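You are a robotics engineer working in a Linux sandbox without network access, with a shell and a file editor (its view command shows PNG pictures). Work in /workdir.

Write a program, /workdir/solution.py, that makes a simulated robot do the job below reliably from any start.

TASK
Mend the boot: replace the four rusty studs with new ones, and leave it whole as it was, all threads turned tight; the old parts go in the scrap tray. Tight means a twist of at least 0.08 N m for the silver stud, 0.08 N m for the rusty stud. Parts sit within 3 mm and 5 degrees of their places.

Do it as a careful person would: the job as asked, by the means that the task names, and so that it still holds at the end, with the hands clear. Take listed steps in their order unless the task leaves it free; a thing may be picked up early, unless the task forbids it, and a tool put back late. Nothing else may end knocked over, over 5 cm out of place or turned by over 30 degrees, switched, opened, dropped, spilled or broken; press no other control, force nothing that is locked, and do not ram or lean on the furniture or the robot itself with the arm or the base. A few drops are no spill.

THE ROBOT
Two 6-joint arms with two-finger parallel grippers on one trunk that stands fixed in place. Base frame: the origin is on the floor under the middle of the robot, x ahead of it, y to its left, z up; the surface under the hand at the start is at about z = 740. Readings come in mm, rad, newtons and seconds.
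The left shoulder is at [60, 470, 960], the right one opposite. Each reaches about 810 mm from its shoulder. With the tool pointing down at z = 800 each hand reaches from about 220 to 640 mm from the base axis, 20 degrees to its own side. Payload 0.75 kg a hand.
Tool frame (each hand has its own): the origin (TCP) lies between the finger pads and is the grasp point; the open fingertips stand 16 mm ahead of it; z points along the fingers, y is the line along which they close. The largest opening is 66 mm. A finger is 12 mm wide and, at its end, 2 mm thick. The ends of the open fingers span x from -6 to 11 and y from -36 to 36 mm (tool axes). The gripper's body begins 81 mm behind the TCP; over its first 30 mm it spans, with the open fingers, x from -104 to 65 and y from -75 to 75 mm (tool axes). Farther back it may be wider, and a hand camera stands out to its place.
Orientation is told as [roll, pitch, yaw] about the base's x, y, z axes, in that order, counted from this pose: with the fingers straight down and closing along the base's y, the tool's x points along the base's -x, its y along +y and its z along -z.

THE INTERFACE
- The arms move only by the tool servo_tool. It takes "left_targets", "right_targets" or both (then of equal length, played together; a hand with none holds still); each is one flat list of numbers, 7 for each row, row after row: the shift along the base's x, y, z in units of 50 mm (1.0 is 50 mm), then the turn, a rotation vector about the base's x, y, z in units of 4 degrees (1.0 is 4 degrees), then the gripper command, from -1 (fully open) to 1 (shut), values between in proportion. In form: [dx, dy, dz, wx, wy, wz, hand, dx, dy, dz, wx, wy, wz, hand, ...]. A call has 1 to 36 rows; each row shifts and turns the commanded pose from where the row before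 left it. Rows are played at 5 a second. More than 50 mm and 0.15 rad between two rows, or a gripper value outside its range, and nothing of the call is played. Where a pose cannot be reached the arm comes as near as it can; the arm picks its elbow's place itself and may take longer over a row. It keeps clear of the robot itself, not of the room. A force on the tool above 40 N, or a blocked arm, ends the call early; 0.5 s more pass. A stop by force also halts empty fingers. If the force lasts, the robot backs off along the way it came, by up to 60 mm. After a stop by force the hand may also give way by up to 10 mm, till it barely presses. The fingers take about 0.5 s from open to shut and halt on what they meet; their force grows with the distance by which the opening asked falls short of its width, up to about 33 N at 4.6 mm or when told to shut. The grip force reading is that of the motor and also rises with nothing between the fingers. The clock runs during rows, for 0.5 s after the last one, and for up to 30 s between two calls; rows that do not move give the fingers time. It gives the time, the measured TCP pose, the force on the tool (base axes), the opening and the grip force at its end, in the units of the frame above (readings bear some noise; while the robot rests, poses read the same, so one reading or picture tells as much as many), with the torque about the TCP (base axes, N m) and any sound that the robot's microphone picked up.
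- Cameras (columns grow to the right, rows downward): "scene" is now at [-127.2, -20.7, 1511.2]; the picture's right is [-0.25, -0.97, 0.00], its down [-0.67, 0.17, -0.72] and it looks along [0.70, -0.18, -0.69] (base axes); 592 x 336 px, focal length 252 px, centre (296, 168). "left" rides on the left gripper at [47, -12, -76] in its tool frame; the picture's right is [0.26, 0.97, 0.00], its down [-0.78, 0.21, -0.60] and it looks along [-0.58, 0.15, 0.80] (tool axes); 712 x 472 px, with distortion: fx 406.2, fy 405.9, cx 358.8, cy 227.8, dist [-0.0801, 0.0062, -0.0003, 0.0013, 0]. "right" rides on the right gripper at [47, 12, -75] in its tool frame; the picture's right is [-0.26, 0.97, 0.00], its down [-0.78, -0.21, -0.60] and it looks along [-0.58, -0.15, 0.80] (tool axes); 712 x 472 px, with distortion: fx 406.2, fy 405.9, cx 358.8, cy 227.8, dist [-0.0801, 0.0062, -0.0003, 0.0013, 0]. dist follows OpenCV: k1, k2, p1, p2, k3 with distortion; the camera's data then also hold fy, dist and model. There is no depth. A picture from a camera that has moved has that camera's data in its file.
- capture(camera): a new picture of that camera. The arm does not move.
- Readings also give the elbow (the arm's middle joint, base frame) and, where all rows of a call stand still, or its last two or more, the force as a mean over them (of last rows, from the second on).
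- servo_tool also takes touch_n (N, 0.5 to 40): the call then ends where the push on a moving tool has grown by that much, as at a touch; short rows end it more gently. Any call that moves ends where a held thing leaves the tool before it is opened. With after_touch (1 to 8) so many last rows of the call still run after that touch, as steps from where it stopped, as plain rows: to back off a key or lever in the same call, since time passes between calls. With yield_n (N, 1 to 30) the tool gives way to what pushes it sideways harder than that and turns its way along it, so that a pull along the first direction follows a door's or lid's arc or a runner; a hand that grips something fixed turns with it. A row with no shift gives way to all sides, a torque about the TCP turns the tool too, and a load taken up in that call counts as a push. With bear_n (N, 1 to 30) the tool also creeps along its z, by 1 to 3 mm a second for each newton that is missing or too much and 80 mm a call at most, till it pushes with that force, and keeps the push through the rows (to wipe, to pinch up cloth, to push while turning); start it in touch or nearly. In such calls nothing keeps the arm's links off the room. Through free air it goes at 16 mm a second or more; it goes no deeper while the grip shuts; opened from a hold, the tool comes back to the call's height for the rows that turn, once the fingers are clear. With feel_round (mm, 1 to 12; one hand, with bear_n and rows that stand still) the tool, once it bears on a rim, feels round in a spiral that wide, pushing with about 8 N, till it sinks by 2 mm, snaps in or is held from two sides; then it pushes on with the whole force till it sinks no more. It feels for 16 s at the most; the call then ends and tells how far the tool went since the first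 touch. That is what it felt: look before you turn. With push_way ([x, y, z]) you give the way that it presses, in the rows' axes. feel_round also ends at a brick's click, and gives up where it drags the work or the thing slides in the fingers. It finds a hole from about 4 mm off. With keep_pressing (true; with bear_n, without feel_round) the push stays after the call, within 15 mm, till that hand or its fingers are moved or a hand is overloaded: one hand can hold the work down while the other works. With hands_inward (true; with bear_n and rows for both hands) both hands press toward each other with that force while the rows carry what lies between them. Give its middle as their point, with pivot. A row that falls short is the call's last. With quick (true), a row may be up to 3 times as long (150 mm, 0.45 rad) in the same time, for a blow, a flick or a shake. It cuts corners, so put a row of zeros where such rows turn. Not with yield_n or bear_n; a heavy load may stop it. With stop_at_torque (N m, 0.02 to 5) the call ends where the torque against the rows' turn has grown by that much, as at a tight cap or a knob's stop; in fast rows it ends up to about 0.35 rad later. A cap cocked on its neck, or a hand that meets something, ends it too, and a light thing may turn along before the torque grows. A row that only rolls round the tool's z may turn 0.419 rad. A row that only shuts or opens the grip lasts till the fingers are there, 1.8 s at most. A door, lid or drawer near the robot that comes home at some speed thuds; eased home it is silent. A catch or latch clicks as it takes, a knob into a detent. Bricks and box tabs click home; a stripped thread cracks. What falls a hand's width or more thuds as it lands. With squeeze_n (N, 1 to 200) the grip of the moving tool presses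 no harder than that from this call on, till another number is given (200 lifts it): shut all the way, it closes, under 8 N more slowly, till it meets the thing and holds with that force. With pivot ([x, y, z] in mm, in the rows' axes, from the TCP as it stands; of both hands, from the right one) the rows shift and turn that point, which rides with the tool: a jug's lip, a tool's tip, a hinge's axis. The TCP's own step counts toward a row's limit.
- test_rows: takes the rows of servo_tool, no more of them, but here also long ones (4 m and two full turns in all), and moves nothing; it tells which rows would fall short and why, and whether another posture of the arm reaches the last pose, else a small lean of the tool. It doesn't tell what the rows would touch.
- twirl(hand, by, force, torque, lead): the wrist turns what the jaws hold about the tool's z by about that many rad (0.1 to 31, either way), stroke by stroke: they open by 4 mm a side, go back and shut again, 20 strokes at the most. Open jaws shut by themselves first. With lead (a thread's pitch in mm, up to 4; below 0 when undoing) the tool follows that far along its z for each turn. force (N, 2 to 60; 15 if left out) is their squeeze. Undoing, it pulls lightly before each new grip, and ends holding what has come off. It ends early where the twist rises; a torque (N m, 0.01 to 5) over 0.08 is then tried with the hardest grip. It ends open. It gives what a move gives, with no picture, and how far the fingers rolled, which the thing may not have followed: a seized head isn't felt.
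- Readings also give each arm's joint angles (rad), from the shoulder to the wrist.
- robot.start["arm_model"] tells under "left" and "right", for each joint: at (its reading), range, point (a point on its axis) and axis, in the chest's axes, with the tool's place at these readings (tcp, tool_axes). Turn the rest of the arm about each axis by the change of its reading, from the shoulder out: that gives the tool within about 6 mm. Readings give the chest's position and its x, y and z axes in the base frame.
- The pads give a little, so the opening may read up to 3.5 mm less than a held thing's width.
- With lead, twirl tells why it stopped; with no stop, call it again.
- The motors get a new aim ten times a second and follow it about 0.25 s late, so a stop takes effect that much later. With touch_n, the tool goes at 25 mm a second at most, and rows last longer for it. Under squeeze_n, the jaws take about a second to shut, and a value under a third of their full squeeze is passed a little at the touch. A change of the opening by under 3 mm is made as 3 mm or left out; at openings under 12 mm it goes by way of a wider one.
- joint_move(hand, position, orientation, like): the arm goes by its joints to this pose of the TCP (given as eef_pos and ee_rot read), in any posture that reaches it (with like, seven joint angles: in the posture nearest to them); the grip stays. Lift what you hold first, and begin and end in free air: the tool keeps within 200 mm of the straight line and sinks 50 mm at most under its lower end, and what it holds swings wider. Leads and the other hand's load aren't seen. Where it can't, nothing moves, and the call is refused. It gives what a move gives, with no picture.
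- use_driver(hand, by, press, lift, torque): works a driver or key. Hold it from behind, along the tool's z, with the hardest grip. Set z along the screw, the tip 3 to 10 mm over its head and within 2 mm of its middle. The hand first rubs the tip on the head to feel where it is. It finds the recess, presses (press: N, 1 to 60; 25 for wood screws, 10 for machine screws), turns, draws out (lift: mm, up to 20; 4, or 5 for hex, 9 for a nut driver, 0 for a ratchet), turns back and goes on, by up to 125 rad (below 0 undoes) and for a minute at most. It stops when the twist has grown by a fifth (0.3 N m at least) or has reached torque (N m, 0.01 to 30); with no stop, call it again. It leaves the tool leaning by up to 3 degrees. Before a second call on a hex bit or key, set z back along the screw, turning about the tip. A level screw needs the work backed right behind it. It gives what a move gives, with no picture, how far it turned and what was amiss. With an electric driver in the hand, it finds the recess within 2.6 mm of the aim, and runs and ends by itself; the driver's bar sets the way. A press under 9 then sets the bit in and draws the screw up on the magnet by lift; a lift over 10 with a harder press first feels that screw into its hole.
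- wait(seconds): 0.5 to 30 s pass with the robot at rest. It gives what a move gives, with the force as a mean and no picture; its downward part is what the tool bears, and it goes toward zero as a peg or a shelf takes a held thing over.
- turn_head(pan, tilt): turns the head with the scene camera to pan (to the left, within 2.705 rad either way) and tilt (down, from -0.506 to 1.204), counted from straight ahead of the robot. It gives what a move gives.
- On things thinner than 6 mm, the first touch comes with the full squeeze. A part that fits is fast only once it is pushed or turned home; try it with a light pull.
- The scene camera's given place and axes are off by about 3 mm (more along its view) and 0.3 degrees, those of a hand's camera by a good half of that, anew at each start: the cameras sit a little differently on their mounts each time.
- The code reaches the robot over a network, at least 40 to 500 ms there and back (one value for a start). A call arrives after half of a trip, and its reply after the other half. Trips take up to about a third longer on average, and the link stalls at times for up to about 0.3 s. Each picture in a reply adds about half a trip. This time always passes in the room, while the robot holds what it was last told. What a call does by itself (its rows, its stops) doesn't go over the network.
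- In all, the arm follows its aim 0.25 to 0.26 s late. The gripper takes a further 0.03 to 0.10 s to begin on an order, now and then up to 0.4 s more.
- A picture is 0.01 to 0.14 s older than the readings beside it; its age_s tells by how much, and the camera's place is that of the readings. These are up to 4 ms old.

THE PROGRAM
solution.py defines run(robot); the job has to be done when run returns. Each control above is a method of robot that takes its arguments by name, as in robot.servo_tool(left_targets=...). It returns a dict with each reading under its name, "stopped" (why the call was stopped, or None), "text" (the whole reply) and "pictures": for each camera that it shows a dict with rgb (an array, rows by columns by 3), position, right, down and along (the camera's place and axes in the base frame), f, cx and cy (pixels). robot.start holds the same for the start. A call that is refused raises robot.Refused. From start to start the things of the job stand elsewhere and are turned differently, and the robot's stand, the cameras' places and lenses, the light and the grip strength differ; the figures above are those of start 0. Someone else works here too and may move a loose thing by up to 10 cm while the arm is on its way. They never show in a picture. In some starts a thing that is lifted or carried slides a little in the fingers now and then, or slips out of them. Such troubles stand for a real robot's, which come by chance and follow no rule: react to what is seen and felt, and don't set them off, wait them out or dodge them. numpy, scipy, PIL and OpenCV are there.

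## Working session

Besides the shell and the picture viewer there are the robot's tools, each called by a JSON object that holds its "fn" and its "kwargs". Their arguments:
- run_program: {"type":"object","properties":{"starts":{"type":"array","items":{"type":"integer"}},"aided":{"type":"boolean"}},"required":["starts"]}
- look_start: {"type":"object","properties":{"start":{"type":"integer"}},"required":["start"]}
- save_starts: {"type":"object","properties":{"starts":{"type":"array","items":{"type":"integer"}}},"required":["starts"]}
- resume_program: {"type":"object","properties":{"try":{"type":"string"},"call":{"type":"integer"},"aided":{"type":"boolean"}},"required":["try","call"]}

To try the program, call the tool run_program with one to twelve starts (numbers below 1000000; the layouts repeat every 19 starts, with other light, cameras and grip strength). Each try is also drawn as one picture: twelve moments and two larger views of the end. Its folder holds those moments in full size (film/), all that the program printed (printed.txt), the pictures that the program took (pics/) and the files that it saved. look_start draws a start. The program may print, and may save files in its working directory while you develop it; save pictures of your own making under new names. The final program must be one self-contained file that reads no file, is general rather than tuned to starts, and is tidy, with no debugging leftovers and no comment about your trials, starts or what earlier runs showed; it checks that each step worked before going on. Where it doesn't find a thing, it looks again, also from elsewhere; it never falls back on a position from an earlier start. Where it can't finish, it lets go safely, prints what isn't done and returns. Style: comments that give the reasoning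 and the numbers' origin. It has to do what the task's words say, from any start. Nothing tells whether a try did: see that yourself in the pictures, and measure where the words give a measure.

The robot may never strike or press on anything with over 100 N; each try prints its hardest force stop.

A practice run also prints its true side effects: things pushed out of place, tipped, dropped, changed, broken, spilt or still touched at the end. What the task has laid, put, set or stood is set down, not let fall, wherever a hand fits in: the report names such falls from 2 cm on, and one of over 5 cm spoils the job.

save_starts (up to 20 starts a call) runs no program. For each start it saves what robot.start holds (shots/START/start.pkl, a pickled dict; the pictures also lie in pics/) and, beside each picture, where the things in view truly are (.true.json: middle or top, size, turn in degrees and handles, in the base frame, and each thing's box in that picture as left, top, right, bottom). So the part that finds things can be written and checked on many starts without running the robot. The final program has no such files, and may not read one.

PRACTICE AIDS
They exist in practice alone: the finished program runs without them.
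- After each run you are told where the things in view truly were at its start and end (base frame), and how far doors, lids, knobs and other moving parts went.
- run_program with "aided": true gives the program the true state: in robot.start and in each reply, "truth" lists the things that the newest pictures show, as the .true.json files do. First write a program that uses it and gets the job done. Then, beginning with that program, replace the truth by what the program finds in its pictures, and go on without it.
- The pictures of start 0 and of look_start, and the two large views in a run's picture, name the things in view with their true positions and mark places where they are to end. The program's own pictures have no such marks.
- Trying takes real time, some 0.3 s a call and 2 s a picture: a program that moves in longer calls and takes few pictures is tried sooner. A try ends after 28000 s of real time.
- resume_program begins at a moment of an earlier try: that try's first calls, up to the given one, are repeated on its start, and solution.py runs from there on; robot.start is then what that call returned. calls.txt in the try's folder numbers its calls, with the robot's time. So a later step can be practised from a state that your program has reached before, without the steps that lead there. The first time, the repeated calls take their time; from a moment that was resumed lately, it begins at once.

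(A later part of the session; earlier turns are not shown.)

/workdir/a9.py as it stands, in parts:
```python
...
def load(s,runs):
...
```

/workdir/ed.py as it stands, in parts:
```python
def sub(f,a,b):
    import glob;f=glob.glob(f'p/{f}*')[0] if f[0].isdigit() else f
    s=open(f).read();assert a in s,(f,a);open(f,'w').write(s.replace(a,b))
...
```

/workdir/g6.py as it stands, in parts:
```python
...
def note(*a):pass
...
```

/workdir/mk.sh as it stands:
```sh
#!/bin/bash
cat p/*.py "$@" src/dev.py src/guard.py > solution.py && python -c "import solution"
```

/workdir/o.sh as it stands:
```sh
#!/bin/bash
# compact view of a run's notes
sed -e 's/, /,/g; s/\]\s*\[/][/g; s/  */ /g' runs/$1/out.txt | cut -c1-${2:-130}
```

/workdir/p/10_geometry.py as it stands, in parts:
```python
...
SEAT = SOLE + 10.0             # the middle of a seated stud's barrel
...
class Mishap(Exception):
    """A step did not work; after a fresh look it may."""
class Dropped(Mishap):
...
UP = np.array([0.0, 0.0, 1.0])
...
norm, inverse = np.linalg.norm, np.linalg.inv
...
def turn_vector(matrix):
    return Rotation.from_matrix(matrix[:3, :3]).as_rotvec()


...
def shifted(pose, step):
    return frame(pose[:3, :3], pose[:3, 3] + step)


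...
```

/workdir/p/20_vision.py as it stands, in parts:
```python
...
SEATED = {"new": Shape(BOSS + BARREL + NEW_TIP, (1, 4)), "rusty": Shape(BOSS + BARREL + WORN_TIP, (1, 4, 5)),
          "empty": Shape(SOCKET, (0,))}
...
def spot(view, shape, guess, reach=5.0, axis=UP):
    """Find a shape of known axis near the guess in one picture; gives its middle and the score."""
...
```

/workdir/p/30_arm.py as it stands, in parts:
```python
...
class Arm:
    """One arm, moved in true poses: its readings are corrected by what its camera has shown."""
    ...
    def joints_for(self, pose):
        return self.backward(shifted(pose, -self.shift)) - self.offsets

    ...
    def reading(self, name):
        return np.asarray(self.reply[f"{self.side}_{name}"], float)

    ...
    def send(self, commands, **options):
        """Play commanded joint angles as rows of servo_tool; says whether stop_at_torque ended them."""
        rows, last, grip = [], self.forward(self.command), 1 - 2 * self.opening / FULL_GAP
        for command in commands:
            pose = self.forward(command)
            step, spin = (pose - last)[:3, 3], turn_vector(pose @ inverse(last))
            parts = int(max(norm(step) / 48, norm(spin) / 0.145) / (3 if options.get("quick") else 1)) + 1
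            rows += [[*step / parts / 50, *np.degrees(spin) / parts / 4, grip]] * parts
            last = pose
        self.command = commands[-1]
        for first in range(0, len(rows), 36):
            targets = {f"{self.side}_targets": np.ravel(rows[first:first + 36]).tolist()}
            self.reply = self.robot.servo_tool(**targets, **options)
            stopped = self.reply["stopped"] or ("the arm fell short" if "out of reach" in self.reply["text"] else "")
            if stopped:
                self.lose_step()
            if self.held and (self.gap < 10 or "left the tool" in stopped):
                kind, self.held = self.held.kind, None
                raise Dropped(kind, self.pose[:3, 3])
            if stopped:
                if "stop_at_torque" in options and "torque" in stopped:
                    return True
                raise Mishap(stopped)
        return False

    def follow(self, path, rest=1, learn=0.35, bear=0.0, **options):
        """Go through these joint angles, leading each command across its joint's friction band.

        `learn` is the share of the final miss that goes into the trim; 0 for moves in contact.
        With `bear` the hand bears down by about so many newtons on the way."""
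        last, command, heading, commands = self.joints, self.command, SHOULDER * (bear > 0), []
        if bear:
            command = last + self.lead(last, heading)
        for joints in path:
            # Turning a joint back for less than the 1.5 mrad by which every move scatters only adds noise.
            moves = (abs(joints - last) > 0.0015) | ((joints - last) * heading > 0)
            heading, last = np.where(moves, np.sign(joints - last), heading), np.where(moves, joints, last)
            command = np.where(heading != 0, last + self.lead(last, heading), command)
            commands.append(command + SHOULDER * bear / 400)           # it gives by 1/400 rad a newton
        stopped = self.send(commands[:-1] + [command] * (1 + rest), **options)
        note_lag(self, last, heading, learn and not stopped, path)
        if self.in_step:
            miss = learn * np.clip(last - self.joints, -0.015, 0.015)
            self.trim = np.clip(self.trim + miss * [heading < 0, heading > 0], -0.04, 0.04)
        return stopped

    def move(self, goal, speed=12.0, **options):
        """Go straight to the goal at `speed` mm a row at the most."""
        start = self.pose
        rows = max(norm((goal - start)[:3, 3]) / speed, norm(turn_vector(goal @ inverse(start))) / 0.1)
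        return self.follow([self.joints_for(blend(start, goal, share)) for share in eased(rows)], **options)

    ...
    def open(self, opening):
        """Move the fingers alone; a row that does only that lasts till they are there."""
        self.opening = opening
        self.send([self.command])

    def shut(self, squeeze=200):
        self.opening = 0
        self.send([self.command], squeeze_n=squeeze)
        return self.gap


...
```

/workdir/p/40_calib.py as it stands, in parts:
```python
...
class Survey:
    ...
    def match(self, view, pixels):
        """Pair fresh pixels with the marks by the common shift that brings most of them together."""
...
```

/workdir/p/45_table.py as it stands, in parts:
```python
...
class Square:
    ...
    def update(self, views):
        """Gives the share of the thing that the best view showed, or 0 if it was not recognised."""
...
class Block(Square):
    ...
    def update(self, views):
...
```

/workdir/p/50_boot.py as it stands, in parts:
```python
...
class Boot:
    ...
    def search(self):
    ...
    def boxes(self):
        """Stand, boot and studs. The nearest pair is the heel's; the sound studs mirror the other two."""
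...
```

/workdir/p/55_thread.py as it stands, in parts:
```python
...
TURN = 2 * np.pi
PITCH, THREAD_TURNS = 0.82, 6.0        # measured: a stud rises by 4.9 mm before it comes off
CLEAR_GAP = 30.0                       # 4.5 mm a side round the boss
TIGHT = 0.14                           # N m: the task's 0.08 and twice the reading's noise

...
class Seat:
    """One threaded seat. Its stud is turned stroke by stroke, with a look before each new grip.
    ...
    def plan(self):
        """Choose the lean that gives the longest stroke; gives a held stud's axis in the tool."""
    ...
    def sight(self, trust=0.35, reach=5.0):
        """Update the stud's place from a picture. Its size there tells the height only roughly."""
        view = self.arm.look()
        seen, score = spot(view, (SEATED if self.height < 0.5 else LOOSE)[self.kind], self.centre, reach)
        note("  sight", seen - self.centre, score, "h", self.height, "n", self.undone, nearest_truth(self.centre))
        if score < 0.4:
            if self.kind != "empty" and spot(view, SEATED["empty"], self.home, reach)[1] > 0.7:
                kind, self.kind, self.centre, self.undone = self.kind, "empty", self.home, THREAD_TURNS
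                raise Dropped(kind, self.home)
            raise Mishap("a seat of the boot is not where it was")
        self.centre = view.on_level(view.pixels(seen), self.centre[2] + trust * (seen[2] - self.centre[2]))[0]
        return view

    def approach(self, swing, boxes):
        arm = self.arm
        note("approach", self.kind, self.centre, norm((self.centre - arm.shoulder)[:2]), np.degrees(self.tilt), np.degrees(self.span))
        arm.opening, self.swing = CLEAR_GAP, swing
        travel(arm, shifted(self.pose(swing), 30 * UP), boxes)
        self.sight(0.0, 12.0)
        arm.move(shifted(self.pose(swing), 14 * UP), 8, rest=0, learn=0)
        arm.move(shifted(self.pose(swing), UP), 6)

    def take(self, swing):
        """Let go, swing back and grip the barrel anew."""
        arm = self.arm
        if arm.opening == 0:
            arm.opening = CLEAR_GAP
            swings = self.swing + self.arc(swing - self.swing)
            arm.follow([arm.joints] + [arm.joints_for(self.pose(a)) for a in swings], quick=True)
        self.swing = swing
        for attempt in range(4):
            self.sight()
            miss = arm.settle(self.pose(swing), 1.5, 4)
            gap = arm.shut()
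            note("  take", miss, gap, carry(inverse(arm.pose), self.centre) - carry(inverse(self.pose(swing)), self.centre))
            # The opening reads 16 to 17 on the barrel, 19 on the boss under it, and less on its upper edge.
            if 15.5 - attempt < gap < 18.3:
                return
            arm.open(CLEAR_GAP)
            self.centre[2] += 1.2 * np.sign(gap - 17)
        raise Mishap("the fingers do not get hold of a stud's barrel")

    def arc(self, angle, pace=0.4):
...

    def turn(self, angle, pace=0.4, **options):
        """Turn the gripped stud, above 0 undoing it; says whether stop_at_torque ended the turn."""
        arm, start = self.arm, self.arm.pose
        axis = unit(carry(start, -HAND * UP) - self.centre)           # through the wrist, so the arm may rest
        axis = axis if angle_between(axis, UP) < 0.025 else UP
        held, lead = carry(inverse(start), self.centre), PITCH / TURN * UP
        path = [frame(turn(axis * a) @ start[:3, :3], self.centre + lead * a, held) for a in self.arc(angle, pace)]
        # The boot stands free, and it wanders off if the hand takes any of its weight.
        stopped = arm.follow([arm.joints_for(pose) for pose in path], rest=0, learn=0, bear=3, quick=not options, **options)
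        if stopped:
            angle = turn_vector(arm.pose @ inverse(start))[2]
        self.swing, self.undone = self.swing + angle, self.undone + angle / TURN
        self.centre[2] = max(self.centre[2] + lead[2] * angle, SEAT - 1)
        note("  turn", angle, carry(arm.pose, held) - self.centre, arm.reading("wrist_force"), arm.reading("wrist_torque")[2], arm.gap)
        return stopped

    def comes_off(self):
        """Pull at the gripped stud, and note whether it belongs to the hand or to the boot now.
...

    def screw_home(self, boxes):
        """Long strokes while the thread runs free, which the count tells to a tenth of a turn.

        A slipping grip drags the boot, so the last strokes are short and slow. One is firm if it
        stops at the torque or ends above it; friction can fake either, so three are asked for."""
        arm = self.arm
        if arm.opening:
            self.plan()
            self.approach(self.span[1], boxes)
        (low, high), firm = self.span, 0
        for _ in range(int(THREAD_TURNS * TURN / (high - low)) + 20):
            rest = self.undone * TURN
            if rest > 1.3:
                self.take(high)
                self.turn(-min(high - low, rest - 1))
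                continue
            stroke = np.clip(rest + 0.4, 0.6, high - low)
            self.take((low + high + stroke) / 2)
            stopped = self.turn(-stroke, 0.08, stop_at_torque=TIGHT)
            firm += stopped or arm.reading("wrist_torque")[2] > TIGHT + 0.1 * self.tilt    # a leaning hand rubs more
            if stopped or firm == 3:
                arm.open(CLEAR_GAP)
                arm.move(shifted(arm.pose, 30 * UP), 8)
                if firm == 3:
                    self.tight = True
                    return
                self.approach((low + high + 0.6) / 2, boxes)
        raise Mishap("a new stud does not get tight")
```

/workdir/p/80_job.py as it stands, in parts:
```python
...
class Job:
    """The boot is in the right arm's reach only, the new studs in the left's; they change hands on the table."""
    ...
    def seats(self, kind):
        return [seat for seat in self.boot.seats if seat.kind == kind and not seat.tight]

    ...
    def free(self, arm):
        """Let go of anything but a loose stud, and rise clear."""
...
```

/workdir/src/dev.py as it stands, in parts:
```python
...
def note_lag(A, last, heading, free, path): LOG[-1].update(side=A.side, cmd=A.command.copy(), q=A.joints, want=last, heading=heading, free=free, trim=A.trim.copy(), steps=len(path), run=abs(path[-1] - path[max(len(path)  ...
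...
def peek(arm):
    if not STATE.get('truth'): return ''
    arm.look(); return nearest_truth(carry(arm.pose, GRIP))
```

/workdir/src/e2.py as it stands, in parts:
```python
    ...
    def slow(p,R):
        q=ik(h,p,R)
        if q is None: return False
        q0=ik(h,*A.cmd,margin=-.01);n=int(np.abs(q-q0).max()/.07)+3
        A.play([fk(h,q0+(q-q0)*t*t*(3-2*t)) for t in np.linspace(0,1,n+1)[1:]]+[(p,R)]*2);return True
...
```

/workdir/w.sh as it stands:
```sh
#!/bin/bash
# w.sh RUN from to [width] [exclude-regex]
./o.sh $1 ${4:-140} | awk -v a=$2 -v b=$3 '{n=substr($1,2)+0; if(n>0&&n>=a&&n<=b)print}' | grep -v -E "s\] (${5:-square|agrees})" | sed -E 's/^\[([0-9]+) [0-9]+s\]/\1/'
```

```bash
cd /workdir && ./w.sh 014_start10 262 300 210; echo; ./w.sh 014_start12 282 320 210
```

```text
262 sight [-3.57,-4.46,0.1] 0.87 h 0.0 ('r',[329,-262,871],-55,0)
265 take 1.13 17.4 [0.11,-0.6,-0.27]
266 turn [-0.25,-0.57,-0.66][-1.5,-0.3,1.4][0.1,-0.07,0.05] 17.6
266 turns 7.24
268 sight [0.66,0.16,0.71] 0.91 h 0.0 ('r',[329,-262,871],-57,0)
269 take 1.21 17.4 [-0.39,-0.57,-0.74]
269 squeeze 8 [324.87,-261.72,868.43] tilt [-0.7,-0.49] F [0.1,0.3,0.4][0.08,-0.21,0.0] gap 17.4 7.6
270 turn [-0.51,-0.07,-0.15][1.4,-0.1,0.4][0.04,0.07,0.05] 17.6
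271 turn [-0.46,0.43,0.34][-1.2,-0.6,0.0][-0.12,0.15,0.11] 17.4
272 turn [1.18,-0.9,-0.06][-1.6,-1.9,1.6][-0.05,0.16,0.03] 17.4
274 sight [-0.41,-0.13,0.5] 0.97 h 0.12 ('r',[329,-262,871],-57,0)
276 take 1.3 17.1 [0.64,-0.46,-1.09]
276 squeeze 14 [323.24,-262.07,868.13] tilt [-1.12,-0.33] F [4.9,3.6,0.2][-0.05,0.01,0.02] gap 17.1 11.9
277 turn [-0.21,0.17,0.14][5.0,2.0,0.4][-0.09,0.17,0.13] 17.4
278 turn [0.26,0.11,0.12][1.6,3.2,-0.3][-0.13,0.12,0.11] 17.1
279 turn [-0.52,0.32,0.31][1.8,1.0,-0.1][-0.14,0.14,0.1] 17.4
281 sight [0.14,-0.11,0.7] 0.85 h 0.17 ('r',[329,-262,871],-61,0)
283 take 1.3 16.8 [1.35,-0.67,-0.35]
283 squeeze 22 [322.55,-262.64,868.93] tilt [-1.11,-0.52] F [-1.3,0.0,1.1][-0.14,0.01,-0.03] gap 16.8 19.3
284 turn [0.44,0.39,0.04][-0.9,-2.1,2.7][-0.2,0.16,0.17] 17.1
285 turn [1.49,-0.24,-0.07][-0.9,-2.4,2.0][-0.1,0.17,0.06] 16.8
286 turn [1.2,-0.37,0.24][-1.6,-2.1,-0.1][0.11,-0.08,0.12] 17.1
288 sight [0.14,0.08,0.17] 0.9 h 0.28 ('r',[329,-262,871],-61,0)
290 take 1.07 16.8 [-0.87,-0.55,0.32]
290 squeeze 200 [324.72,-261.73,869.52] tilt [-0.53,-0.43] F [-3.0,-2.0,0.1][-0.11,0.09,0.07] gap 16.8 33.5
291 turn [0.97,0.22,0.04][-1.4,-1.6,-0.2][-0.01,0.24,0.23] 16.8
292 turn [0.16,0.29,-0.16][-1.9,-1.0,-0.5][-0.08,0.16,0.14] 16.8
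293 turn [0.65,-0.21,0.04][-1.3,-2.0,-0.4][-0.04,0.12,0.25] 16.8
295 sight [0.47,-0.03,1.09] 0.97 h 0.22 ('r',[329,-262,871],-61,0)

282 turn [-0.59,-0.88,-3.68][3.6,1.0,1.6][-0.05,-0.08,0.11] 17.3
282 turns 7.24
284 sight [-0.2,-0.16,-0.71] 1.04 h 0.0 ('r',[408,-304,871],-89,0)
287 take 1.14 17.7 [1.12,0.28,-0.23]
287 squeeze 8 [398.85,-309.21,868.62] tilt [-0.92,0.1] F [-0.1,-0.8,1.7][0.0,0.08,-0.02] gap 17.7 4.7
288 turn [-0.72,0.04,-0.89][-2.4,-0.6,3.3][-0.05,0.03,0.05] 17.5
289 turn [-0.48,0.23,-0.93][-2.1,-0.7,2.8][-0.1,0.1,0.14] 17.5
290 turn [-0.94,0.89,-0.08][-2.7,-0.1,2.6][0.01,0.02,0.08] 17.2
292 sight [-0.36,-0.14,-0.67] 1.04 h 0.0 ('r',[408,-304,871],-89,0)
296 take 1.73 17.2 [-0.16,0.28,1.76]
296 squeeze 14 [400.01,-309.26,870.6] tilt [-0.67,0.14] F [3.6,2.2,0.8][-0.05,0.19,0.03] gap 17.2 11.5
297 turn [0.38,-0.11,0.03][-0.8,-0.1,1.1][0.12,-0.1,0.02] 17.2
298 turn [-0.32,0.12,1.0][0.9,0.1,-0.4][-0.03,0.12,0.1] 17.2
299 turn [-0.84,0.93,0.26][-0.5,0.7,0.8][-0.01,-0.13,0.08] 17.2
301 sight [0.21,0.17,-0.0] 0.99 h 0.0 ('r',[408,-304,871],-89,0)
303 take 1.0 17.0 [0.02,0.0,-0.02]
303 squeeze 22 [400.04,-309.38,869.06] tilt [-1.01,-0.09] F [2.5,1.6,0.2][-0.01,0.0,0.01] gap 17.0 19.3
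304 turn [0.26,-0.0,-0.03][1.0,1.7,-0.2][0.06,-0.14,0.16] 17.2
305 turn [-0.73,0.44,0.01][-1.5,1.5,-0.1][0.08,-0.15,0.23] 16.8
306 turn [-1.35,0.8,0.08][-0.5,2.1,-1.5][0.09,-0.07,0.13] 16.8
308 sight [-0.52,0.26,-0.26] 0.93 h 0.0 ('r',[408,-304,871],-95,0)
310 take 0.48 16.7 [-0.29,-0.13,0.15]
310 squeeze 200 [399.94,-309.23,869.13] tilt [-0.69,-0.04] F [-1.1,0.0,2.0][0.08,-0.16,0.0] gap 16.7 32.9
311 turn [-0.64,0.21,-0.32][-0.8,-0.6,1.7][-0.04,0.05,0.26] 16.8
312 turn [-0.7,0.4,0.07][-0.3,-1.1,2.9][-0.08,0.13,0.35] 16.7
313 turn [-1.67,1.46,-0.05][-1.3,-0.5,2.9][0.12,-0.01,0.22] 16.7
315 sight [-0.12,-0.23,-0.86] 0.91 h 0.0 ('r',[408,-304,871],-95,0)
```

```bash
cd /workdir && cat > ts3.py <<'E'
import pickle,glob,sys,re,numpy as np,collections
R=collections.defaultdict(list)
for run in sys.argv[1:]:
  for d in sorted(glob.glob('runs/%s_*'%run)):
    try: L=pickle.load(open(d+'/log.pkl','rb'))
    except Exception: continue
    lines=open(d+'/out.txt').read().split('\n');tilt=0;seats=[];cur=None
    for l in lines:
        m=re.match(r'\[(\d+) \d+s\] +(turn|peck|sight|approach|MISHAP) (\S+)',l)
        if not m: continue
        if m[2]=='approach':
            tilt=float(l.split()[-3])
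            if m[3]=='rusty': cur=None
        k=re.search(r"\('s', \[(.*)\], (-?\d+), (\d+)",l)
        if m[2]=='peck' and k:
            if cur is None: cur=dict(tilt=tilt,mis=0);seats.append(cur)
            cur.update(y0=int(k[2]),n0=int(m[1]),mis=0,ys=[],p=eval(k[1]))
        if cur and m[2]=='MISHAP': cur['mis']+=1
        if cur and m[2]=='sight' and k: cur['ys'].append(int(k[2]));cur['p']=eval(k[1])
        if cur and m[2]=='turn': cur['last']=int(m[1])
    for s in seats:
        if len(s['ys'])<5: continue
        fin=None
        for e in L:
            if e['n']>s['last'] and e['call']=='capture':
                T=[t for t in e['r'].get('truth') or [] if t['name'].startswith('silver') and np.linalg.norm(np.subtract(t['centre'],s['p']))<10]
                if T: fin=T[0]['yaw'];break
        if fin is None: continue
        w=lambda a:int((a+180)%360-180)
        R[0 if s['tilt']<5 else 1 if s['tilt']<33 else 2].append((w(s['y0']-fin),w(s['ys'][-1]-fin),d[5:]))
for k in sorted(R):
    print(k,len(R[k]),'catch-final',sorted(collections.Counter(a for a,_,_ in R[k]).items()));print('   last stroke',sorted(collections.Counter(b for _,b,_ in R[k]).items()))
E
python ts3.py 025 027 028 030 032
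```

```text
0 103 catch-final [(-5, 1), (-4, 4), (-3, 1), (-2, 4), (-1, 15), (0, 51), (1, 12), (2, 3), (3, 2), (5, 1), (6, 2), (7, 1), (8, 1), (9, 1), (21, 1), (22, 1), (24, 1), (30, 1)]
   last stroke [(-3, 2), (-2, 2), (-1, 11), (0, 77), (1, 4), (2, 4), (3, 2), (4, 1)]
1 32 catch-final [(-3, 2), (-1, 5), (0, 10), (1, 8), (2, 2), (3, 2), (16, 1), (17, 1), (19, 1)]
   last stroke [(-2, 1), (-1, 2), (0, 22), (1, 3), (2, 1), (3, 1), (7, 1), (14, 1)]
2 36 catch-final [(-17, 1), (-3, 1), (-2, 2), (-1, 3), (0, 12), (1, 7), (2, 2), (3, 1), (4, 2), (8, 2), (77, 1), (94, 1), (95, 1)]
   last stroke [(-1, 1), (0, 31), (1, 4)]
```

```bash
cd /workdir && python - <<'E'
import re
s=open('ts3.py').read()
s=s.replace("if T: fin=T[0]['yaw'];break","if T: fin=T[0]['yaw'];nf=e['n'];break")
s=s.replace("        w=lambda a","""        def by(n):
            for e in L:
                if e['n']>=n and e['call']=='capture':
                    for t in e['r'].get('truth') or []:
                        if 'boot' in t['name']: return t['yaw']
            return 0
        s['y0']+=by(nf)-by(s['n0']);s['ys'][-1]+=by(nf)-by(s['last']-4)
        w=lambda a""")
s+="print([x for k in R for x in R[k] if x[0]<-2])\n"
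open('ts3.py','w').write(s)
E
python ts3.py 025 027 028 030 032
```

```text
0 103 catch-final [(-5, 1), (-4, 1), (-3, 1), (-2, 8), (-1, 18), (0, 61), (1, 8), (5, 1), (20, 1), (21, 1), (24, 1), (27, 1)]
   last stroke [(-3, 2), (-2, 2), (-1, 11), (0, 78), (1, 4), (2, 4), (3, 1), (4, 1)]
1 32 catch-final [(-3, 2), (-1, 2), (0, 17), (1, 5), (2, 2), (3, 1), (16, 1), (18, 1), (19, 1)]
   last stroke [(-2, 1), (-1, 4), (0, 20), (1, 3), (2, 1), (3, 1), (7, 1), (15, 1)]
2 36 catch-final [(-17, 1), (-3, 1), (-2, 1), (-1, 8), (0, 12), (1, 8), (3, 1), (7, 1), (77, 1), (94, 1), (95, 1)]
   last stroke [(-1, 3), (0, 30), (1, 3)]
[(-3, 0, '025_start57'), (-17, 0, '030_start113'), (-5, -1, '028_start84'), (-4, -3, '028_start85'), (-3, -2, '028_start93'), (-3, -2, '025_start70'), (-3, -1, '030_start102')]
```

```bash
cd /workdir && cat > ts4.py <<'E'
import pickle,glob,sys,re,numpy as np,collections
out=[]
for run in sys.argv[1:]:
  for d in sorted(glob.glob('runs/%s_*'%run)):
    try: L=pickle.load(open(d+'/log.pkl','rb'))
    except Exception: continue
    N={e['n']:e for e in L};tilt=0;seats=[];cur=None
    for l in open(d+'/out.txt'):
        m=re.match(r'\[(\d+) \d+s\] +(turn|peck|sight|approach|MISHAP) (\S+)',l)
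        if not m: continue
        n=int(m[1])
        if m[2]=='approach':
            tilt=float(l.split()[-3])
            if m[3]=='rusty': cur=None
        k=re.search(r"\('s', \[(.*)\], (-?\d+), (\d+)",l)
        if m[2]=='peck' and k:
            if cur is None: cur=dict(tilt=tilt);seats.append(cur)
            cur.update(n0=n,st=[],p=eval(k[1]),p0=eval(k[1]))
        if cur and m[2]=='sight' and k: cur['p']=eval(k[1])
        if cur and m[2]=='turn' and 'stop_at_torque' in N[n]['kw']: cur['st'].append((n,bool(N[n]['r']['stopped']),N[n]['r']['right_wrist_torque'][2],cur['p']))
    def rel(n,p):
        for e in L:
            if e['n']>=n and e['call']=='capture':
                T=e['r'].get('truth') or []
                S=[t for t in T if t['name'].startswith('silver') and np.linalg.norm(np.subtract(t['centre'],p))<12];B=[t for t in T if 'boot' in t['name']]
                if S and B: return S[0]['yaw']-B[0]['yaw']
        return np.nan
    for s in seats:
        y0=rel(s['n0'],s['p0'])
        if s['st']: out.append((d[5:],s['tilt'],[(st,tz,(y0-rel(n,p)+180)%360-180) for n,st,tz,p in s['st']]))
pickle.dump(out,open('ts4.pkl','wb'))
C=collections.defaultdict(collections.Counter)
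for d,t,S in out:
    top=np.nanmax([x[2] for x in S])
    for (a,b) in zip(S,S[1:]):
        if np.isfinite(b[2]): C[(t>5,b[0])][int(round(b[2]-top))]+=1
    if S[-1][2]-top<-1.5 or -10<S[-1][2]<-2.5: print(d,int(t),' '.join('%s%d:%.0f'%('*'*a,100*b,c) for a,b,c in S))
for k in sorted(C): print('leaning' if k[0] else 'upright','stopped' if k[1] else 'ran out',sorted(C[k].items()))
E
python ts4.py 025 027 028 030 032; python - <<'E'
import pickle
L=pickle.load(open('/workdir/runs/032_start1003/log.pkl','rb'))
e=[e for e in L if e['call']=='capture'][-1];print(e['r']['truth'][:3])
E
```

```text
025_start57 34 28:-3 *-20:-2 12:-2 36:-3 *-20:-3 *-13:-3
025_start69 0 *-7:1 *-15:-2
025_start70 10 *-18:-1 *-12:-3
028_start72 0 14:0 *-18:-2 21:0 *-6:0 22:0 *-14:0 22:0 17:1 16:0 11:0 22:0 16:0 13:0 *-11:0 *-16:-1
028_start84 0 15:0 13:0 *-12:165 *-9:0
028_start84 0 30:-4 *-12:-4 *-19:-5
028_start85 0 *-16:-1 16:-1 *-6:-1 *-19:-4
028_start89 0 *-18:2 21:7 *-10:7 25:7 13:7 *-16:6 *-17:5
028_start93 0 11:-1 *0:-2 23:0 24:-1 *-7:-1 *-19:-3
030_start102 31 23:-2 21:-2 *-7:-3
030_start107 0 *-10:0 *-11:0 *-12:-2
upright ran out [(-165, 1), (-14, 1), (-1, 19), (0, 66)]
upright stopped [(-165, 1), (-3, 5), (-2, 8), (-1, 26), (0, 86)]
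leaning ran out [(-1, 20), (0, 57)]
leaning stopped [(-3, 1), (-2, 3), (-1, 26), (0, 94)]
[{'name': 'football boot', 'centre': [588.0, -257.0, 803.0], 'size': [257.0, 150.0, 127.0], 'yaw': 165.0, 'tilt': 0, 'foot_top_z': [740.0, 867.0]}, {'name': 'silver stud', 'centre': [563.0, -279.0, 871.0], 'size': [18.0, 18.0, 20.0], 'yaw': 173.0, 'tilt': 0, 'foot_top_z': [861.0, 881.0]}, {'name': 'silver stud', 'centre': [531.0, -212.0, 871.0], 'size': [18.0, 18.0, 20.0], 'yaw': 4.0, 'tilt': 0, 'foot_top_z': [861.0, 881.0]}]
```

```bash
cd /workdir; grep -l -i crack runs/0[23]*/out.txt | wc -l; cat > ts5.py <<'E'
import pickle,glob,sys,re,numpy as np,collections
F=collections.defaultdict(list);LAST=collections.defaultdict(list)
for run in sys.argv[1:]:
  for d in sorted(glob.glob('runs/%s_*'%run)):
    try: N={e['n']:e for e in pickle.load(open(d+'/log.pkl','rb'))}
    except Exception: continue
    cur=None
    for l in open(d+'/out.txt'):
        m=re.match(r'\[(\d+) \d+s\] +(turn|peck|approach) (\S+)',l)
        if not m: continue
        if m[2]=='approach':
            tilt=float(l.split()[-3]);g=0 if tilt<5 else 1 if tilt<20 else 2 if tilt<33 else 3
        elif m[2]=='peck': cur=[];F[g].append(cur)
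        elif float(m[3])<0 and 'stop_at_torque' not in N[int(m[1])]['kw']: cur.append((float(m[3]),N[int(m[1])]['r']['right_wrist_torque'][2]))
for g in sorted(F):
    S=[np.array(c)[1:,1] for c in F[g] if len(c)>5];M=np.array([s[:-1].mean() for s in S]);a=np.concatenate(S);last=np.array([s[-1] for s in S])
    print(g,len(S),'seat means %.3f sd %.3f max %.3f'%(M.mean(),M.std(),M.max()),'all sd %.3f'%a.std(),np.percentile(a,[1,50,95,99,100]).round(2),'last(partial) %.3f %.3f'%(last.mean(),last.std()))
out=pickle.load(open('ts4.pkl','rb'))
for lo,hi in ((0,5),(5,20),(20,33),(33,50)):
    sl=[];fr=[]
    for d,t,S in out:
        if lo<=t<hi:
            for st,tz,y in S:
                if not st: (sl if y>S[-1][2]-3 else fr if y<S[-1][2]-8 else []).append(tz)
    print(lo,'slip',len(sl),np.percentile(sl,[0,5,25,50,75,100]).round(2),'free',sorted(fr))
E
python ts5.py 025 027 028 030 032
```

```text
0
0 103 seat means 0.041 sd 0.013 max 0.073 all sd 0.026 [-0.02  0.04  0.08  0.1   0.11] last(partial) 0.017 0.026
1 15 seat means 0.054 sd 0.016 max 0.078 all sd 0.026 [-0.01  0.06  0.09  0.1   0.11] last(partial) 0.041 0.023
2 17 seat means 0.073 sd 0.018 max 0.106 all sd 0.031 [-0.01  0.07  0.13  0.14  0.15] last(partial) 0.050 0.036
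3 36 seat means 0.087 sd 0.013 max 0.134 all sd 0.031 [-0.01  0.09  0.13  0.15  0.18] last(partial) 0.063 0.035
0 slip 125 [0.08 0.11 0.17 0.23 0.3  0.38] free [-0.02, 0.14]
5 slip 22 [0.11 0.12 0.19 0.22 0.28 0.32] free []
20 slip 34 [0.05 0.12 0.18 0.22 0.28 0.34] free []
33 slip 63 [0.04 0.12 0.18 0.23 0.3  0.41] free [0.2]
```

```bash
cd /workdir && cat p/50*.py; cat > ts6.py <<'E'
import pickle,glob,sys,re,numpy as np,collections
C=collections.Counter()
for run in sys.argv[1:]:
  for d in sorted(glob.glob('runs/%s_*'%run)):
    try: L=pickle.load(open(d+'/log.pkl','rb'))
    except Exception: continue
    S=[]
    for e in L:
        T=e['r'].get('truth') or [];B=[t for t in T if 'boot' in t['name']]
        if not B: continue
        a=np.radians(B[0]['yaw']);R=np.array([[np.cos(a),np.sin(a)],[-np.sin(a),np.cos(a)]])
        for t in T:
            if t['name'].startswith('silver') and abs(t['centre'][2]-871)<1:
                p=R@np.subtract(t['centre'],B[0]['centre'])[:2]
                for s in S:
                    if np.linalg.norm(s[0]-p)<12: s[2].append(t['yaw']-B[0]['yaw']);break
                else: S.append((p,e['n'],[t['yaw']-B[0]['yaw']]))
    for p,n,y in S:
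        if n<40: C[int((y[0]-y[-1]+180)%360-180)]+=1
print(sorted(C.items()))
E
python ts6.py 028 030 032
```

```text
# ---------------------------------------------------------------------------- the boot
def seated_rust(view):
    """Rust spots that have the darker sole round them, and a seated stud's outline."""
    found, circle = [], direction(np.pi / 2, np.arange(25))
    for pixel in rust_spots(view, SEAT + 2):
        point = view.on_level(pixel, SEAT + 2)[0]
        nearer = unit(view.camera[:3, 3] - point)
        own, round_it = sample(view.smooth[..., 0], view.pixels(point + np.array([4 * circle, 17 * circle - 12 * UP])))
        if (np.percentile(round_it, 30) < 0.9 * np.median(own)
                and max(spot(view, SEATED["rusty"], point + nearer * step)[1] for step in (-15, 0, 15)) > 0.7):
            found.append(pixel)
    return found


class Boot:
    """Finds the boot and calibrates the right arm on its four rusty studs."""

    def __init__(self, arm):
        self.arm = arm
        view, pixels = self.search()
        marks, views = calibrate(view, lambda v: pixels if v is view else rust_spots(v, SEAT + 2), SEAT + 2, ANYTHING)
        survey = Survey(arm, marks - 2 * UP)
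        for view in views:                     # outlines are sharper marks than patches of colour
            found = {i: spot(view, SEATED["rusty"], mark) for i, mark in enumerate(survey.marks) if view.shows(mark) > 0.9}
            good = [i for i in found if found[i][1] > 0.75]
            survey.add(view, good, [view.pixels(found[i][0]) for i in good])
        if len(survey.sightings) < 4:
            raise Mishap("the boot's studs did not show in enough pictures")
        miss = survey.solve()
        note("boot", miss, np.degrees(arm.offsets), arm.shift[2], survey.marks[:, :2], [len(s[1]) for s in survey.sightings])
        self.seats = [Seat(arm, mark) for mark in survey.marks]
        self.pattern = survey.marks - survey.marks.mean(0)

    def search(self):
        arm = self.arm
        view = arm.look()
        places = [arm.shoulder + direction(np.pi / 2, way) * far for far in (480, 330, 620) for way in (0.5, 1.0, 0.0)]
        for attempt in range(14):
            pixels = seated_rust(view)
            if len(pixels) == 4 and attempt:
                return view, pixels
            near = len(pixels) and attempt % 3 < 2
            target = view.on_level(pixels, SEAT).mean(0) if near else np.r_[places[attempt % len(places)][:2], SEAT]
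            view = look_at(arm, target, ANYTHING, 290, -0.3, 0.4 * (attempt % 3 - 1)) or view
        raise Trouble("the boot's four rusty studs were not found")

    @property
    def homes(self):
        return np.array([seat.home for seat in self.seats])

    def boxes(self):
        """Stand, boot and studs. The nearest pair is the heel's; the sound studs mirror the other two."""
        homes = self.homes
        a, b = min(itertools.combinations(homes, 2), key=lambda pair: norm(pair[0] - pair[1]))
        heel, along = (a + b) / 2, unit(homes.mean(0) - (a + b) / 2)
        middle, yaw = heel + 90 * along, bearing(along)
        sound = [2 * (heel + along * ((home - heel) @ along)) - home for home in homes if norm(home - heel) > 50]
        return ([box(middle, yaw, 125, 77, TABLE + 7), box(middle, yaw, 130, 53, SOLE)]
                + [box(home, yaw, 10, 10, SEAT + 12) for home in sound]
                + [box(seat.home, yaw, 10, 10, SEAT + (-4 if seat.kind == "empty" else 12)) for seat in self.seats])

    def locate(self):
        """Find the boot again from above: it creeps under the strokes, and it may have been moved."""
        middle = self.homes.mean(0)
        for attempt in range(10):
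            target = middle + 90 * (attempt > 1) * direction(np.pi / 2, 2.4 * attempt)
            view = look_at(self.arm, target, self.boxes() + TRUNK, 280, -0.3, (0, 0.6, -0.6)[attempt % 3])
            if view is None:
                continue
            homes = self.match(view, 225 if attempt else 135)
            scores = [spot(view, SEATED[seat.kind], home + seat.height * UP)[1] for seat, home in zip(self.seats, homes)]
            note("locate", np.array(scores, float), (homes - self.homes)[:, :2].round())
            if sorted(scores)[1] > 0.5:
                for seat, home in zip(self.seats, homes):
                    seat.centre[:2] = home[:2]
                self.pattern = homes - homes.mean(0)
                return scores
        raise Trouble("the boot was not found again")

    def match(self, view, reach):
        """The places of the four seats, shifted and turned together, that fit the picture best."""
        middle, step = self.homes.mean(0), 1.5
        line = np.arange(-reach, reach, step)
        grid = middle + np.dstack([*np.meshgrid(line, line, indexing="ij"), np.zeros((len(line),) * 2)])
        maps = {seat.kind: np.zeros(grid.shape[:2]) for seat in self.seats}
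        for i, j in itertools.product(range(0, len(line), 10), repeat=2):
            cell = grid[i:i + 10, j:j + 10].reshape(-1, 3)
            if view.shows(cell.mean(0)):
                patch = Patch(view, cell.mean(0), 7)
                for kind, scores in maps.items():
                    scores[i:i + 10, j:j + 10] = patch.score(SEATED[kind], cell, UP, soft=True).reshape(10, 10)
        maps = {kind: scores + cv2.dilate(scores, None) for kind, scores in maps.items()}

        def best_shift(yaw):
            spokes = self.pattern @ about_z(yaw).T
            total = sum(np.roll(maps[seat.kind], -np.rint(spoke[:2] / step).astype(int), (0, 1))
                        for seat, spoke in zip(self.seats, spokes))
            return total.max(), grid.reshape(-1, 3)[total.argmax()] + spokes
        return max(map(best_shift, np.arange(-1.2, 1.2, 0.01)), key=lambda fit: fit[0])[1]


[(-1, 7), (0, 59)]
```

```bash
cd /workdir && cp -r p p_old5 && cat ed.py && python - <<'E'
from ed import *
sub('30','''"""Play commanded joint angles as rows of servo_tool; says whether stop_at_torque ended them."""''','''"""Play commanded joint angles as rows of servo_tool."""''')
sub('30','''            if stopped:
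                if "stop_at_torque" in options and "torque" in stopped:
                    return True
                raise Mishap(stopped)
        return False
''','''            if stopped:
                raise Mishap(stopped)
''')
sub('30','''        stopped = self.send(commands[:-1] + [command] * (1 + rest), **options)
        note_lag(self, last, heading, learn and not stopped, path)
''','''        self.send(commands[:-1] + [command] * (1 + rest), **options)
        note_lag(self, last, heading, learn, path)
''')
sub('30','''-0.04, 0.04)
        return stopped
''','''-0.04, 0.04)
''')
sub('30','''        return self.follow([self.joints_for(blend''','''        self.follow([self.joints_for(blend''')
sub('55','''TIGHT = 0.14                           # N m: the task's 0.08 and twice the reading's noise''','''TIGHT = 0.08                           # N m, from the task''')
sub('55','''            if self.kind != "empty" and spot(view, SEATED["empty"], self.home, reach)[1] > 0.7:
                kind, self.kind, self.centre, self.undone = self.kind, "empty", self.home, THREAD_TURNS
                raise Dropped(kind, self.home)
''','''            self.check_not_fallen(view, reach)
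''')
sub('55','''    def approach(self''','''    def check_not_fallen(self, view, reach):
        if self.kind != "empty" and spot(view, SEATED["empty"], self.home, reach)[1] > 0.7:
            kind, self.kind, self.centre, self.undone = self.kind, "empty", self.home, THREAD_TURNS
            raise Dropped(kind, self.home)

    def approach(self''')
sub('55','''            self.sight()
            miss = arm.settle''','''            view = self.sight()
            miss = arm.settle''')
sub('55','''            arm.open(CLEAR_GAP)
            self.centre[2] += 1.2''','''            arm.open(CLEAR_GAP)
            if gap < 5:                        # a bare boss has much the outline of a stud
                self.check_not_fallen(view, 8.0)
            self.centre[2] += 1.2''')
sub('55','''    def turn(self, angle, pace=0.4, **options):
        """Turn the gripped stud, above 0 undoing it; says whether stop_at_torque ended the turn."""''','''    def turn(self, angle, pace=0.4):
        """Turn the gripped stud, above 0 undoing it, by `pace` rad a row at the most."""''')
sub('55','''        stopped = arm.follow([arm.joints_for(pose) for pose in path], rest=0, learn=0, bear=3, quick=not options, **options)
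        if stopped:
            angle = turn_vector(arm.pose @ inverse(start))[2]
''','''        arm.follow([arm.joints_for(pose) for pose in path], rest=0, learn=0, bear=3, quick=pace > 0.1)
''')
sub('55','''arm.gap)
        return stopped
''','''arm.gap)
''')
s=open('p/55_thread.py').read();i=s.index('    def screw_home')
s=s[:i]+'''    def screw_home(self, boxes):
        """Long strokes while the thread runs free, which the count tells to a tenth of a turn.

        On a tight stud the fingers slip, at some 0.2 N m. That drags the boot, so the last strokes
        are short and slow. They run to their end: after a stop by torque the hand turns back a
        little, and that can loosen the stud."""
        arm, firm = self.arm, 0.0
        if arm.opening:
            self.plan()
            self.approach(self.span[1], boxes)
            if self.undone > THREAD_TURNS - 0.1:                       # it may only be standing on the boss
                self.take(self.span[1])
                self.turn(-0.8)
                if self.comes_off():
                    return arm.move(shifted(arm.pose, 25 * UP), 6)
        low, high = self.span
        for _ in range(int(THREAD_TURNS * TURN / (high - low)) + 20):
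            rest = self.undone * TURN
            if rest > 1.3:
                self.take(high)
                self.turn(-min(high - low, rest - 1))
                continue
            stroke = np.clip(rest + 0.25, 0.5, high - low)
            self.take((low + high + stroke) / 2)
            self.turn(-stroke, 0.08)
            twist = arm.reading("wrist_torque")[2] - 0.02 - 0.065 * self.tilt      # less what a free stroke reads
            # The reading scatters by 0.03 N m, so it takes five strokes at TIGHT, or three well above it.
            firm = max(firm + min(twist / TIGHT - 0.5, 1), 0)
            note("  firm", twist, firm)
            if firm >= 2.5:
                self.tight = True
                arm.open(CLEAR_GAP)
                return arm.move(shifted(arm.pose, 30 * UP), 8)
        raise Mishap("a new stud does not get tight")


'''
open('p/55_thread.py','w').write(s)
E
tail -c 200 p_old5/55_thread.py | od -c | tail -3; grep -n "note_lag\|def \|import" fin.py | head; cat off.py; cat src/e10.py src/guard.py
```

```text
def sub(f,a,b):
    import glob;f=glob.glob(f'p/{f}*')[0] if f[0].isdigit() else f
    s=open(f).read();assert a in s,(f,a);open(f,'w').write(s.replace(a,b))
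def between(f,a,b,new):
    import glob;f=glob.glob(f'p/{f}*')[0] if f[0].isdigit() else f
    s=open(f).read();i=s.index(a);j=s.index(b,i) if b else len(s);open(f,'w').write(s[:i]+new+s[j:])
0000260       d   o   e   s       n   o   t       g   e   t       t   i
0000300   g   h   t   "   )  \n  \n  \n
0000310
2:import glob,re,ast
8:import builtins
"offline helpers: load parts, rebuild Views from saved pictures"
import glob,pickle,json,os,time,sys
for _f in sorted(glob.glob('p/*.py')): exec(compile(open(_f).read(),_f,'exec'))
from mont import mont
from tr import truth
np.set_printoptions(precision=2,suppress=True,linewidth=170)
class Fake:
    def __init__(s,start): s.start=pickle.load(open(f'shots/{start}/start.pkl','rb'))
def load_view(arm,f,gap=66):
    pic=json.load(open(f[:-4]+'.json'));pic['rgb']=cv2.imread(f)[...,::-1].copy()
    for k,v in arm.robot.start['pictures'][arm.side].items(): pic.setdefault(k,v)
    v=View(arm,pic,arm.backward(arm.camera_pose(pic)@inverse(arm.given_mount)),gap);v.file=f;return v
def drawp(view,shape,p,a=UP,gam=.6,sc=1.5):
    P=Patch(view,p);im=(255*(P.rgb/255.)**gam).astype(np.uint8);im[P.free==0]//=2;im=cv2.resize(im,None,fx=sc,fy=sc)
    for u in P.outline(shape,p[None],a[None])[0][0]: cv2.circle(im,tuple(np.rint((u+.5)*sc-.5).astype(int)),0,(0,255,0))
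    return im[::-1,::-1,::-1].copy()
class Run:
    def __init__(s,run):
        s.run=run;s.start=int(run.split('start')[1].split('_')[0]);s.log=pickle.load(open(f'runs/{run}/log.pkl','rb'))
        F=sorted([f for f in glob.glob(f'runs/{run}/pics/*.png') if '/000_' not in f],key=lambda f:int(f.split('/')[-1].split('_')[0]))
        C=[e for e in s.log if e['call']=='capture'];s.cap={e['n']:(e,f) for e,f in zip(C,F)}
        if len(C)!=len(F): print('pics',len(F),'captures',len(C))
        s.fake=Fake(0)
    def view(s,n,arm=None):
        e,f=s.cap[n];A=arm or Arm(s.fake,e['kw']['camera'])
        if arm is None: A.offsets,A.shift,A.mount,_,A.given_mount=e['cal'];A.shift=A.shift*UP if np.ndim(A.shift)==0 else A.shift
        v=load_view(A,f,e['cal'][3]);v.truth=e['r'].get('truth');v.n=n;return v
def job_at(run,n):
    "a Job with the state that the notes tell at call n"
    import re
    R=Run(run);J=Job(R.fake)
    for A in J.arms:
        e=[e for e in R.log if e['n']<=n and e['call']=='capture' and e['kw']['camera']==A.side and 'cal' in e][-1]
        A.offsets,A.shift,A.mount,_,A.given_mount=e['cal'];A.shift=A.shift*UP if np.ndim(A.shift)==0 else A.shift
        A.reply=[e for e in R.log if e['n']<=n and e['call']!='capture'][-1]['r']
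    for l in open(f'runs/{run}/out.txt'):
        m=re.match(r'\[(\d+) \d+s\] +(\w+) (.*)',l)
        if not m or int(m[1])>n: continue
        if m[2]=='boot':
            H=np.array(eval(re.search(r'\[\[.*\]\]',m[3])[0]));J.boot=Boot.__new__(Boot);J.boot.arm=J.right;J.boot.seats=[Seat(J.right,np.r_[h,SEAT]) for h in H];J.boot.pattern=J.boot.homes-J.boot.homes.mean(0)
        if m[2]=='square':
            w=m[3].split()
            if float(w[-2])>=.8 and float(w[-1])>=.5: (J.tray if w[0]=='65.0' else J.block).place=np.array(eval(re.search(r'\[.*\]',m[3])[0]))
    J.block.label=np.array([-1.,0,0]);J.ready=True
    return J,R
LIMIT=4500

_run=run
def run(robot):
    import signal,threading,os,sys,traceback,time
    limit=int(globals().get('LIMIT',600))
    def boom(*a): raise KeyboardInterrupt('watchdog')
    t=threading.Timer(limit+30,lambda:(sys.stdout.flush(),os._exit(3)));t.daemon=True;t.start()
    try: signal.signal(signal.SIGALRM,boom);signal.alarm(limit)
    except Exception as e: print('no alarm',e)
    t0=time.time();out=sys.stdout;sys.stdout=open('out.txt','w',buffering=1)
    try: _run(robot)
    except BaseException: traceback.print_exc(file=sys.stdout);print(traceback.format_exc()[-40:],file=out)
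    finally:
        try: signal.alarm(0)
        except Exception: pass
        t.cancel();save();sys.stdout=out;print('real s',round(time.time()-t0),'cpu',round(time.process_time()))
```

```bash
cd /workdir && cat > src/e16.py <<'E'
LIMIT=4800
JOB=[];DONE=[]
_init=Job.__init__
def init2(s,r): _init(s,r);JOB.append(s)
Job.__init__=init2
_feel=Arm.feel
def feel2(arm,way,force,step=2.0):
    J=JOB[0]
    if way==-9 and not DONE and norm((J.boot.homes-arm.shoulder)[:,:2],axis=1).max()<590:
        DONE.append(1);arm.move(shifted(arm.pose,np.array([0,6.,0])),3);_feel(arm,way,2.5);H,arm.held=arm.held,None
        g=arm.shut(2);arm.open(g+3.5);arm.open(30);arm.move(shifted(arm.pose,40*UP),6);note('INJECT',peek(arm));arm.held=H;arm.shut()
    return _feel(arm,way,force,step)
Arm.feel=feel2
_inspect=Job.inspect
def inspect2(J):
    _inspect(J)
    if norm((J.boot.homes-J.right.shoulder)[:,:2],axis=1).max()>625: return
    for b in J.boot.boxes()[2:4]:
        s=Seat(J.right,np.r_[b[:2],SEAT]);s.kind='new';s.undone=-.1;note('SOUNDSTUD approach rusty')
        try: s.screw_home(J.boxes());note('SOUNDEND',peek(J.right))
        except (Trouble,Mishap) as e: note('SOUNDFAIL',e);J.free(J.right)
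Job.inspect=inspect2
E
python fin.py; sed 's/LIMIT=4800/LIMIT=900/' src/e16.py > src/e17.py; ./mk.sh src/e17.py
```

```text
undefined set()
unused set()
1753 lines, longest 124
```

{"fn": "run_program", "kwargs": {"starts": [1017], "aided": true}}

```text
start 1017: the program ran to its end; ended at 843 s after 484 calls; force stops 0; side effects: wj stud4 is still touched; picture: runs/033_start1017/film.png
truly, at the start (base frame, mm): football boot middle [355.0, -230.0, 803.0], turned 173.0 degrees; silver stud middle [586.0, 218.0, 758.0], turned -42.0 degrees; silver stud middle [477.0, 198.0, 758.0], turned -21.0 degrees; silver stud middle [341.0, -200.0, 871.0], turned 173.0 degrees; silver stud middle [612.0, 163.0, 757.0], turned 170.0 degrees; silver stud middle [589.0, 92.0, 758.0], turned 59.0 degrees; rusty stud middle [441.0, -263.0, 871.0], turned 173.0 degrees; rusty stud middle [334.0, -256.0, 871.0], turned 173.0 degrees; scrap top [554.0, -53.0, 744.0], turned 85.0 degrees; scrap tray middle [554.0, -53.0, 755.0], turned 85.0 degrees; green stud block middle [549.0, 152.0, 749.0], turned -87.0 degrees
truly, at the end (base frame, mm): football boot middle [358.0, -230.0, 803.0], turned 172.0 degrees; silver stud middle [450.0, -219.0, 871.0], turned -172.0 degrees; silver stud middle [345.0, -199.0, 871.0], turned 172.0 degrees; silver stud middle [443.0, -265.0, 872.0], turned -135.0 degrees; silver stud middle [289.0, -249.0, 871.0], turned 172.0 degrees; rusty stud middle [337.0, -255.0, 871.0], turned 172.0 degrees; scrap top [554.0, -53.0, 744.0], turned 85.0 degrees; scrap tray middle [554.0, -53.0, 755.0], turned 85.0 degrees
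^^^^^^^^^^^
KeyboardInterrupt: watchdog

real s 900 cpu 59
```

```bash
cd /workdir && ./o.sh 033_start1017 150 | grep -A22 INJECT; ./o.sh 033_start1017 150 | grep -E -B3 "firm|peck" | grep -v feel; python ts4.py 033
```

```text
[194 332s] INJECT ('s',[446,-213,877],-51,0)
[195 333s] MISHAP a new stud has slipped away
Looking again: a new stud has slipped away.
[203 341s] square 65.0 [550.23,-51.87,1.5] 0.96 0.86
[203 341s] survey right new [442.0,-210.0,861.0] 150 [199,201,203] ([442.0,-214.0,878.0],1,1.07)
[205 347s] locate [1.12,0.94,1.17,0.8][[-0.0,0.0],[-0.0,0.0],[-0.0,0.0],[0.0,-0.0]]
[205 347s] approach new [443.0,-217.43,875.92] 458.78 0.89 [-160.43,160.43]
[207 352s] sight [-1.37,4.25,0.9] 1.12 h 4.92 n 6.0 ('s',[446,-213,877],-51,0)
[210 356s] sight [0.11,-0.15,1.11] 0.93 h 4.92 n 6.0 ('s',[446,-213,877],-51,0)
[212 358s] take 1.01 16.8 [-0.8,0.56,0.19]
[213 359s] turn -0.8 [0.8,0.14,-0.13][-2.0,-1.1,2.8] 0.01 16.8
[214 360s] feel 2.0 [-0.3,0.76,1.49] -1.77 16.8
[215 361s] feel 4.0 [0.62,0.41,4.76] -1.11 16.8
[218 372s] agrees 0 0
[220 375s] feel 2.0 [0.46,0.43,-0.52] 1.16 16.8
[221 376s] feel 4.0 [0.66,0.21,-2.42] 0.26 16.8
[222 377s] feel 6.0 [0.34,0.07,-3.33] 0.57 16.8
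[223 378s] feel 8.0 [-0.87,-0.77,-6.38] -0.0 16.8
[224 379s] feel 10.0 [-0.86,-0.76,-6.38] 2.55 16.8
[225 380s] feel 12.0 [-0.78,-0.54,-6.45] 3.74 16.8
[226 381s] feel 14.0 [-0.7,-0.44,-6.44] 5.42 16.8
[226 381s] put right cost 0.24 [334.13,-0.69,747.89] 38.58 [-0.82,-0.68,-1.02] up [0.61,0.0,-0.79]
[233 391s] locate [1.0,0.9,1.2,0.73][[1.0,1.0],[1.0,1.0],[1.0,1.0],[3.0,-3.0]]
[262 436s] peck 0 0.96 [-0.15,-0.82,8.85] 4.85 ('s',[446,-218,876],-170,0)
--
[299 511s] sight [0.68,-0.33,-0.55] 1.03 h 1.53 n 0.16 ('s',[446,-217,871],-106,0)
[302 514s] take 1.68 16.8 [0.88,0.03,0.6]
[303 518s] turn -1.25 [0.86,0.14,-0.12][2.7,0.0,2.3] 0.18 16.8
[303 518s] firm 0.16 1.0
[305 520s] sight [0.31,0.13,-0.4] 0.96 h 1.17 n -0.04 ('s',[447,-217,871],-168,0)
[307 522s] take 1.02 16.8 [0.86,-0.25,-0.76]
[308 525s] turn -0.5 [0.72,-1.54,-2.38][1.8,0.1,0.8] 0.24 16.8
[308 525s] firm 0.22 2.0
[310 527s] sight [1.65,-1.01,-0.01] 1.02 h 0.97 n -0.12 ('s',[448,-218,871],-171,0)
[312 529s] take 1.12 16.8 [-0.2,0.02,-0.9]
[313 531s] turn -0.5 [1.94,-0.74,-1.9][2.3,-0.9,1.9] 0.28 16.8
[313 531s] firm 0.26 3.0
--
[450 772s] peck 0 0.85 [-0.66,-0.38,8.37] 4.37 ('s',[443,-265,876],32,0)
```

```bash
cd /workdir; ./mk.sh src/e16.py
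```

```text
(no output)
```

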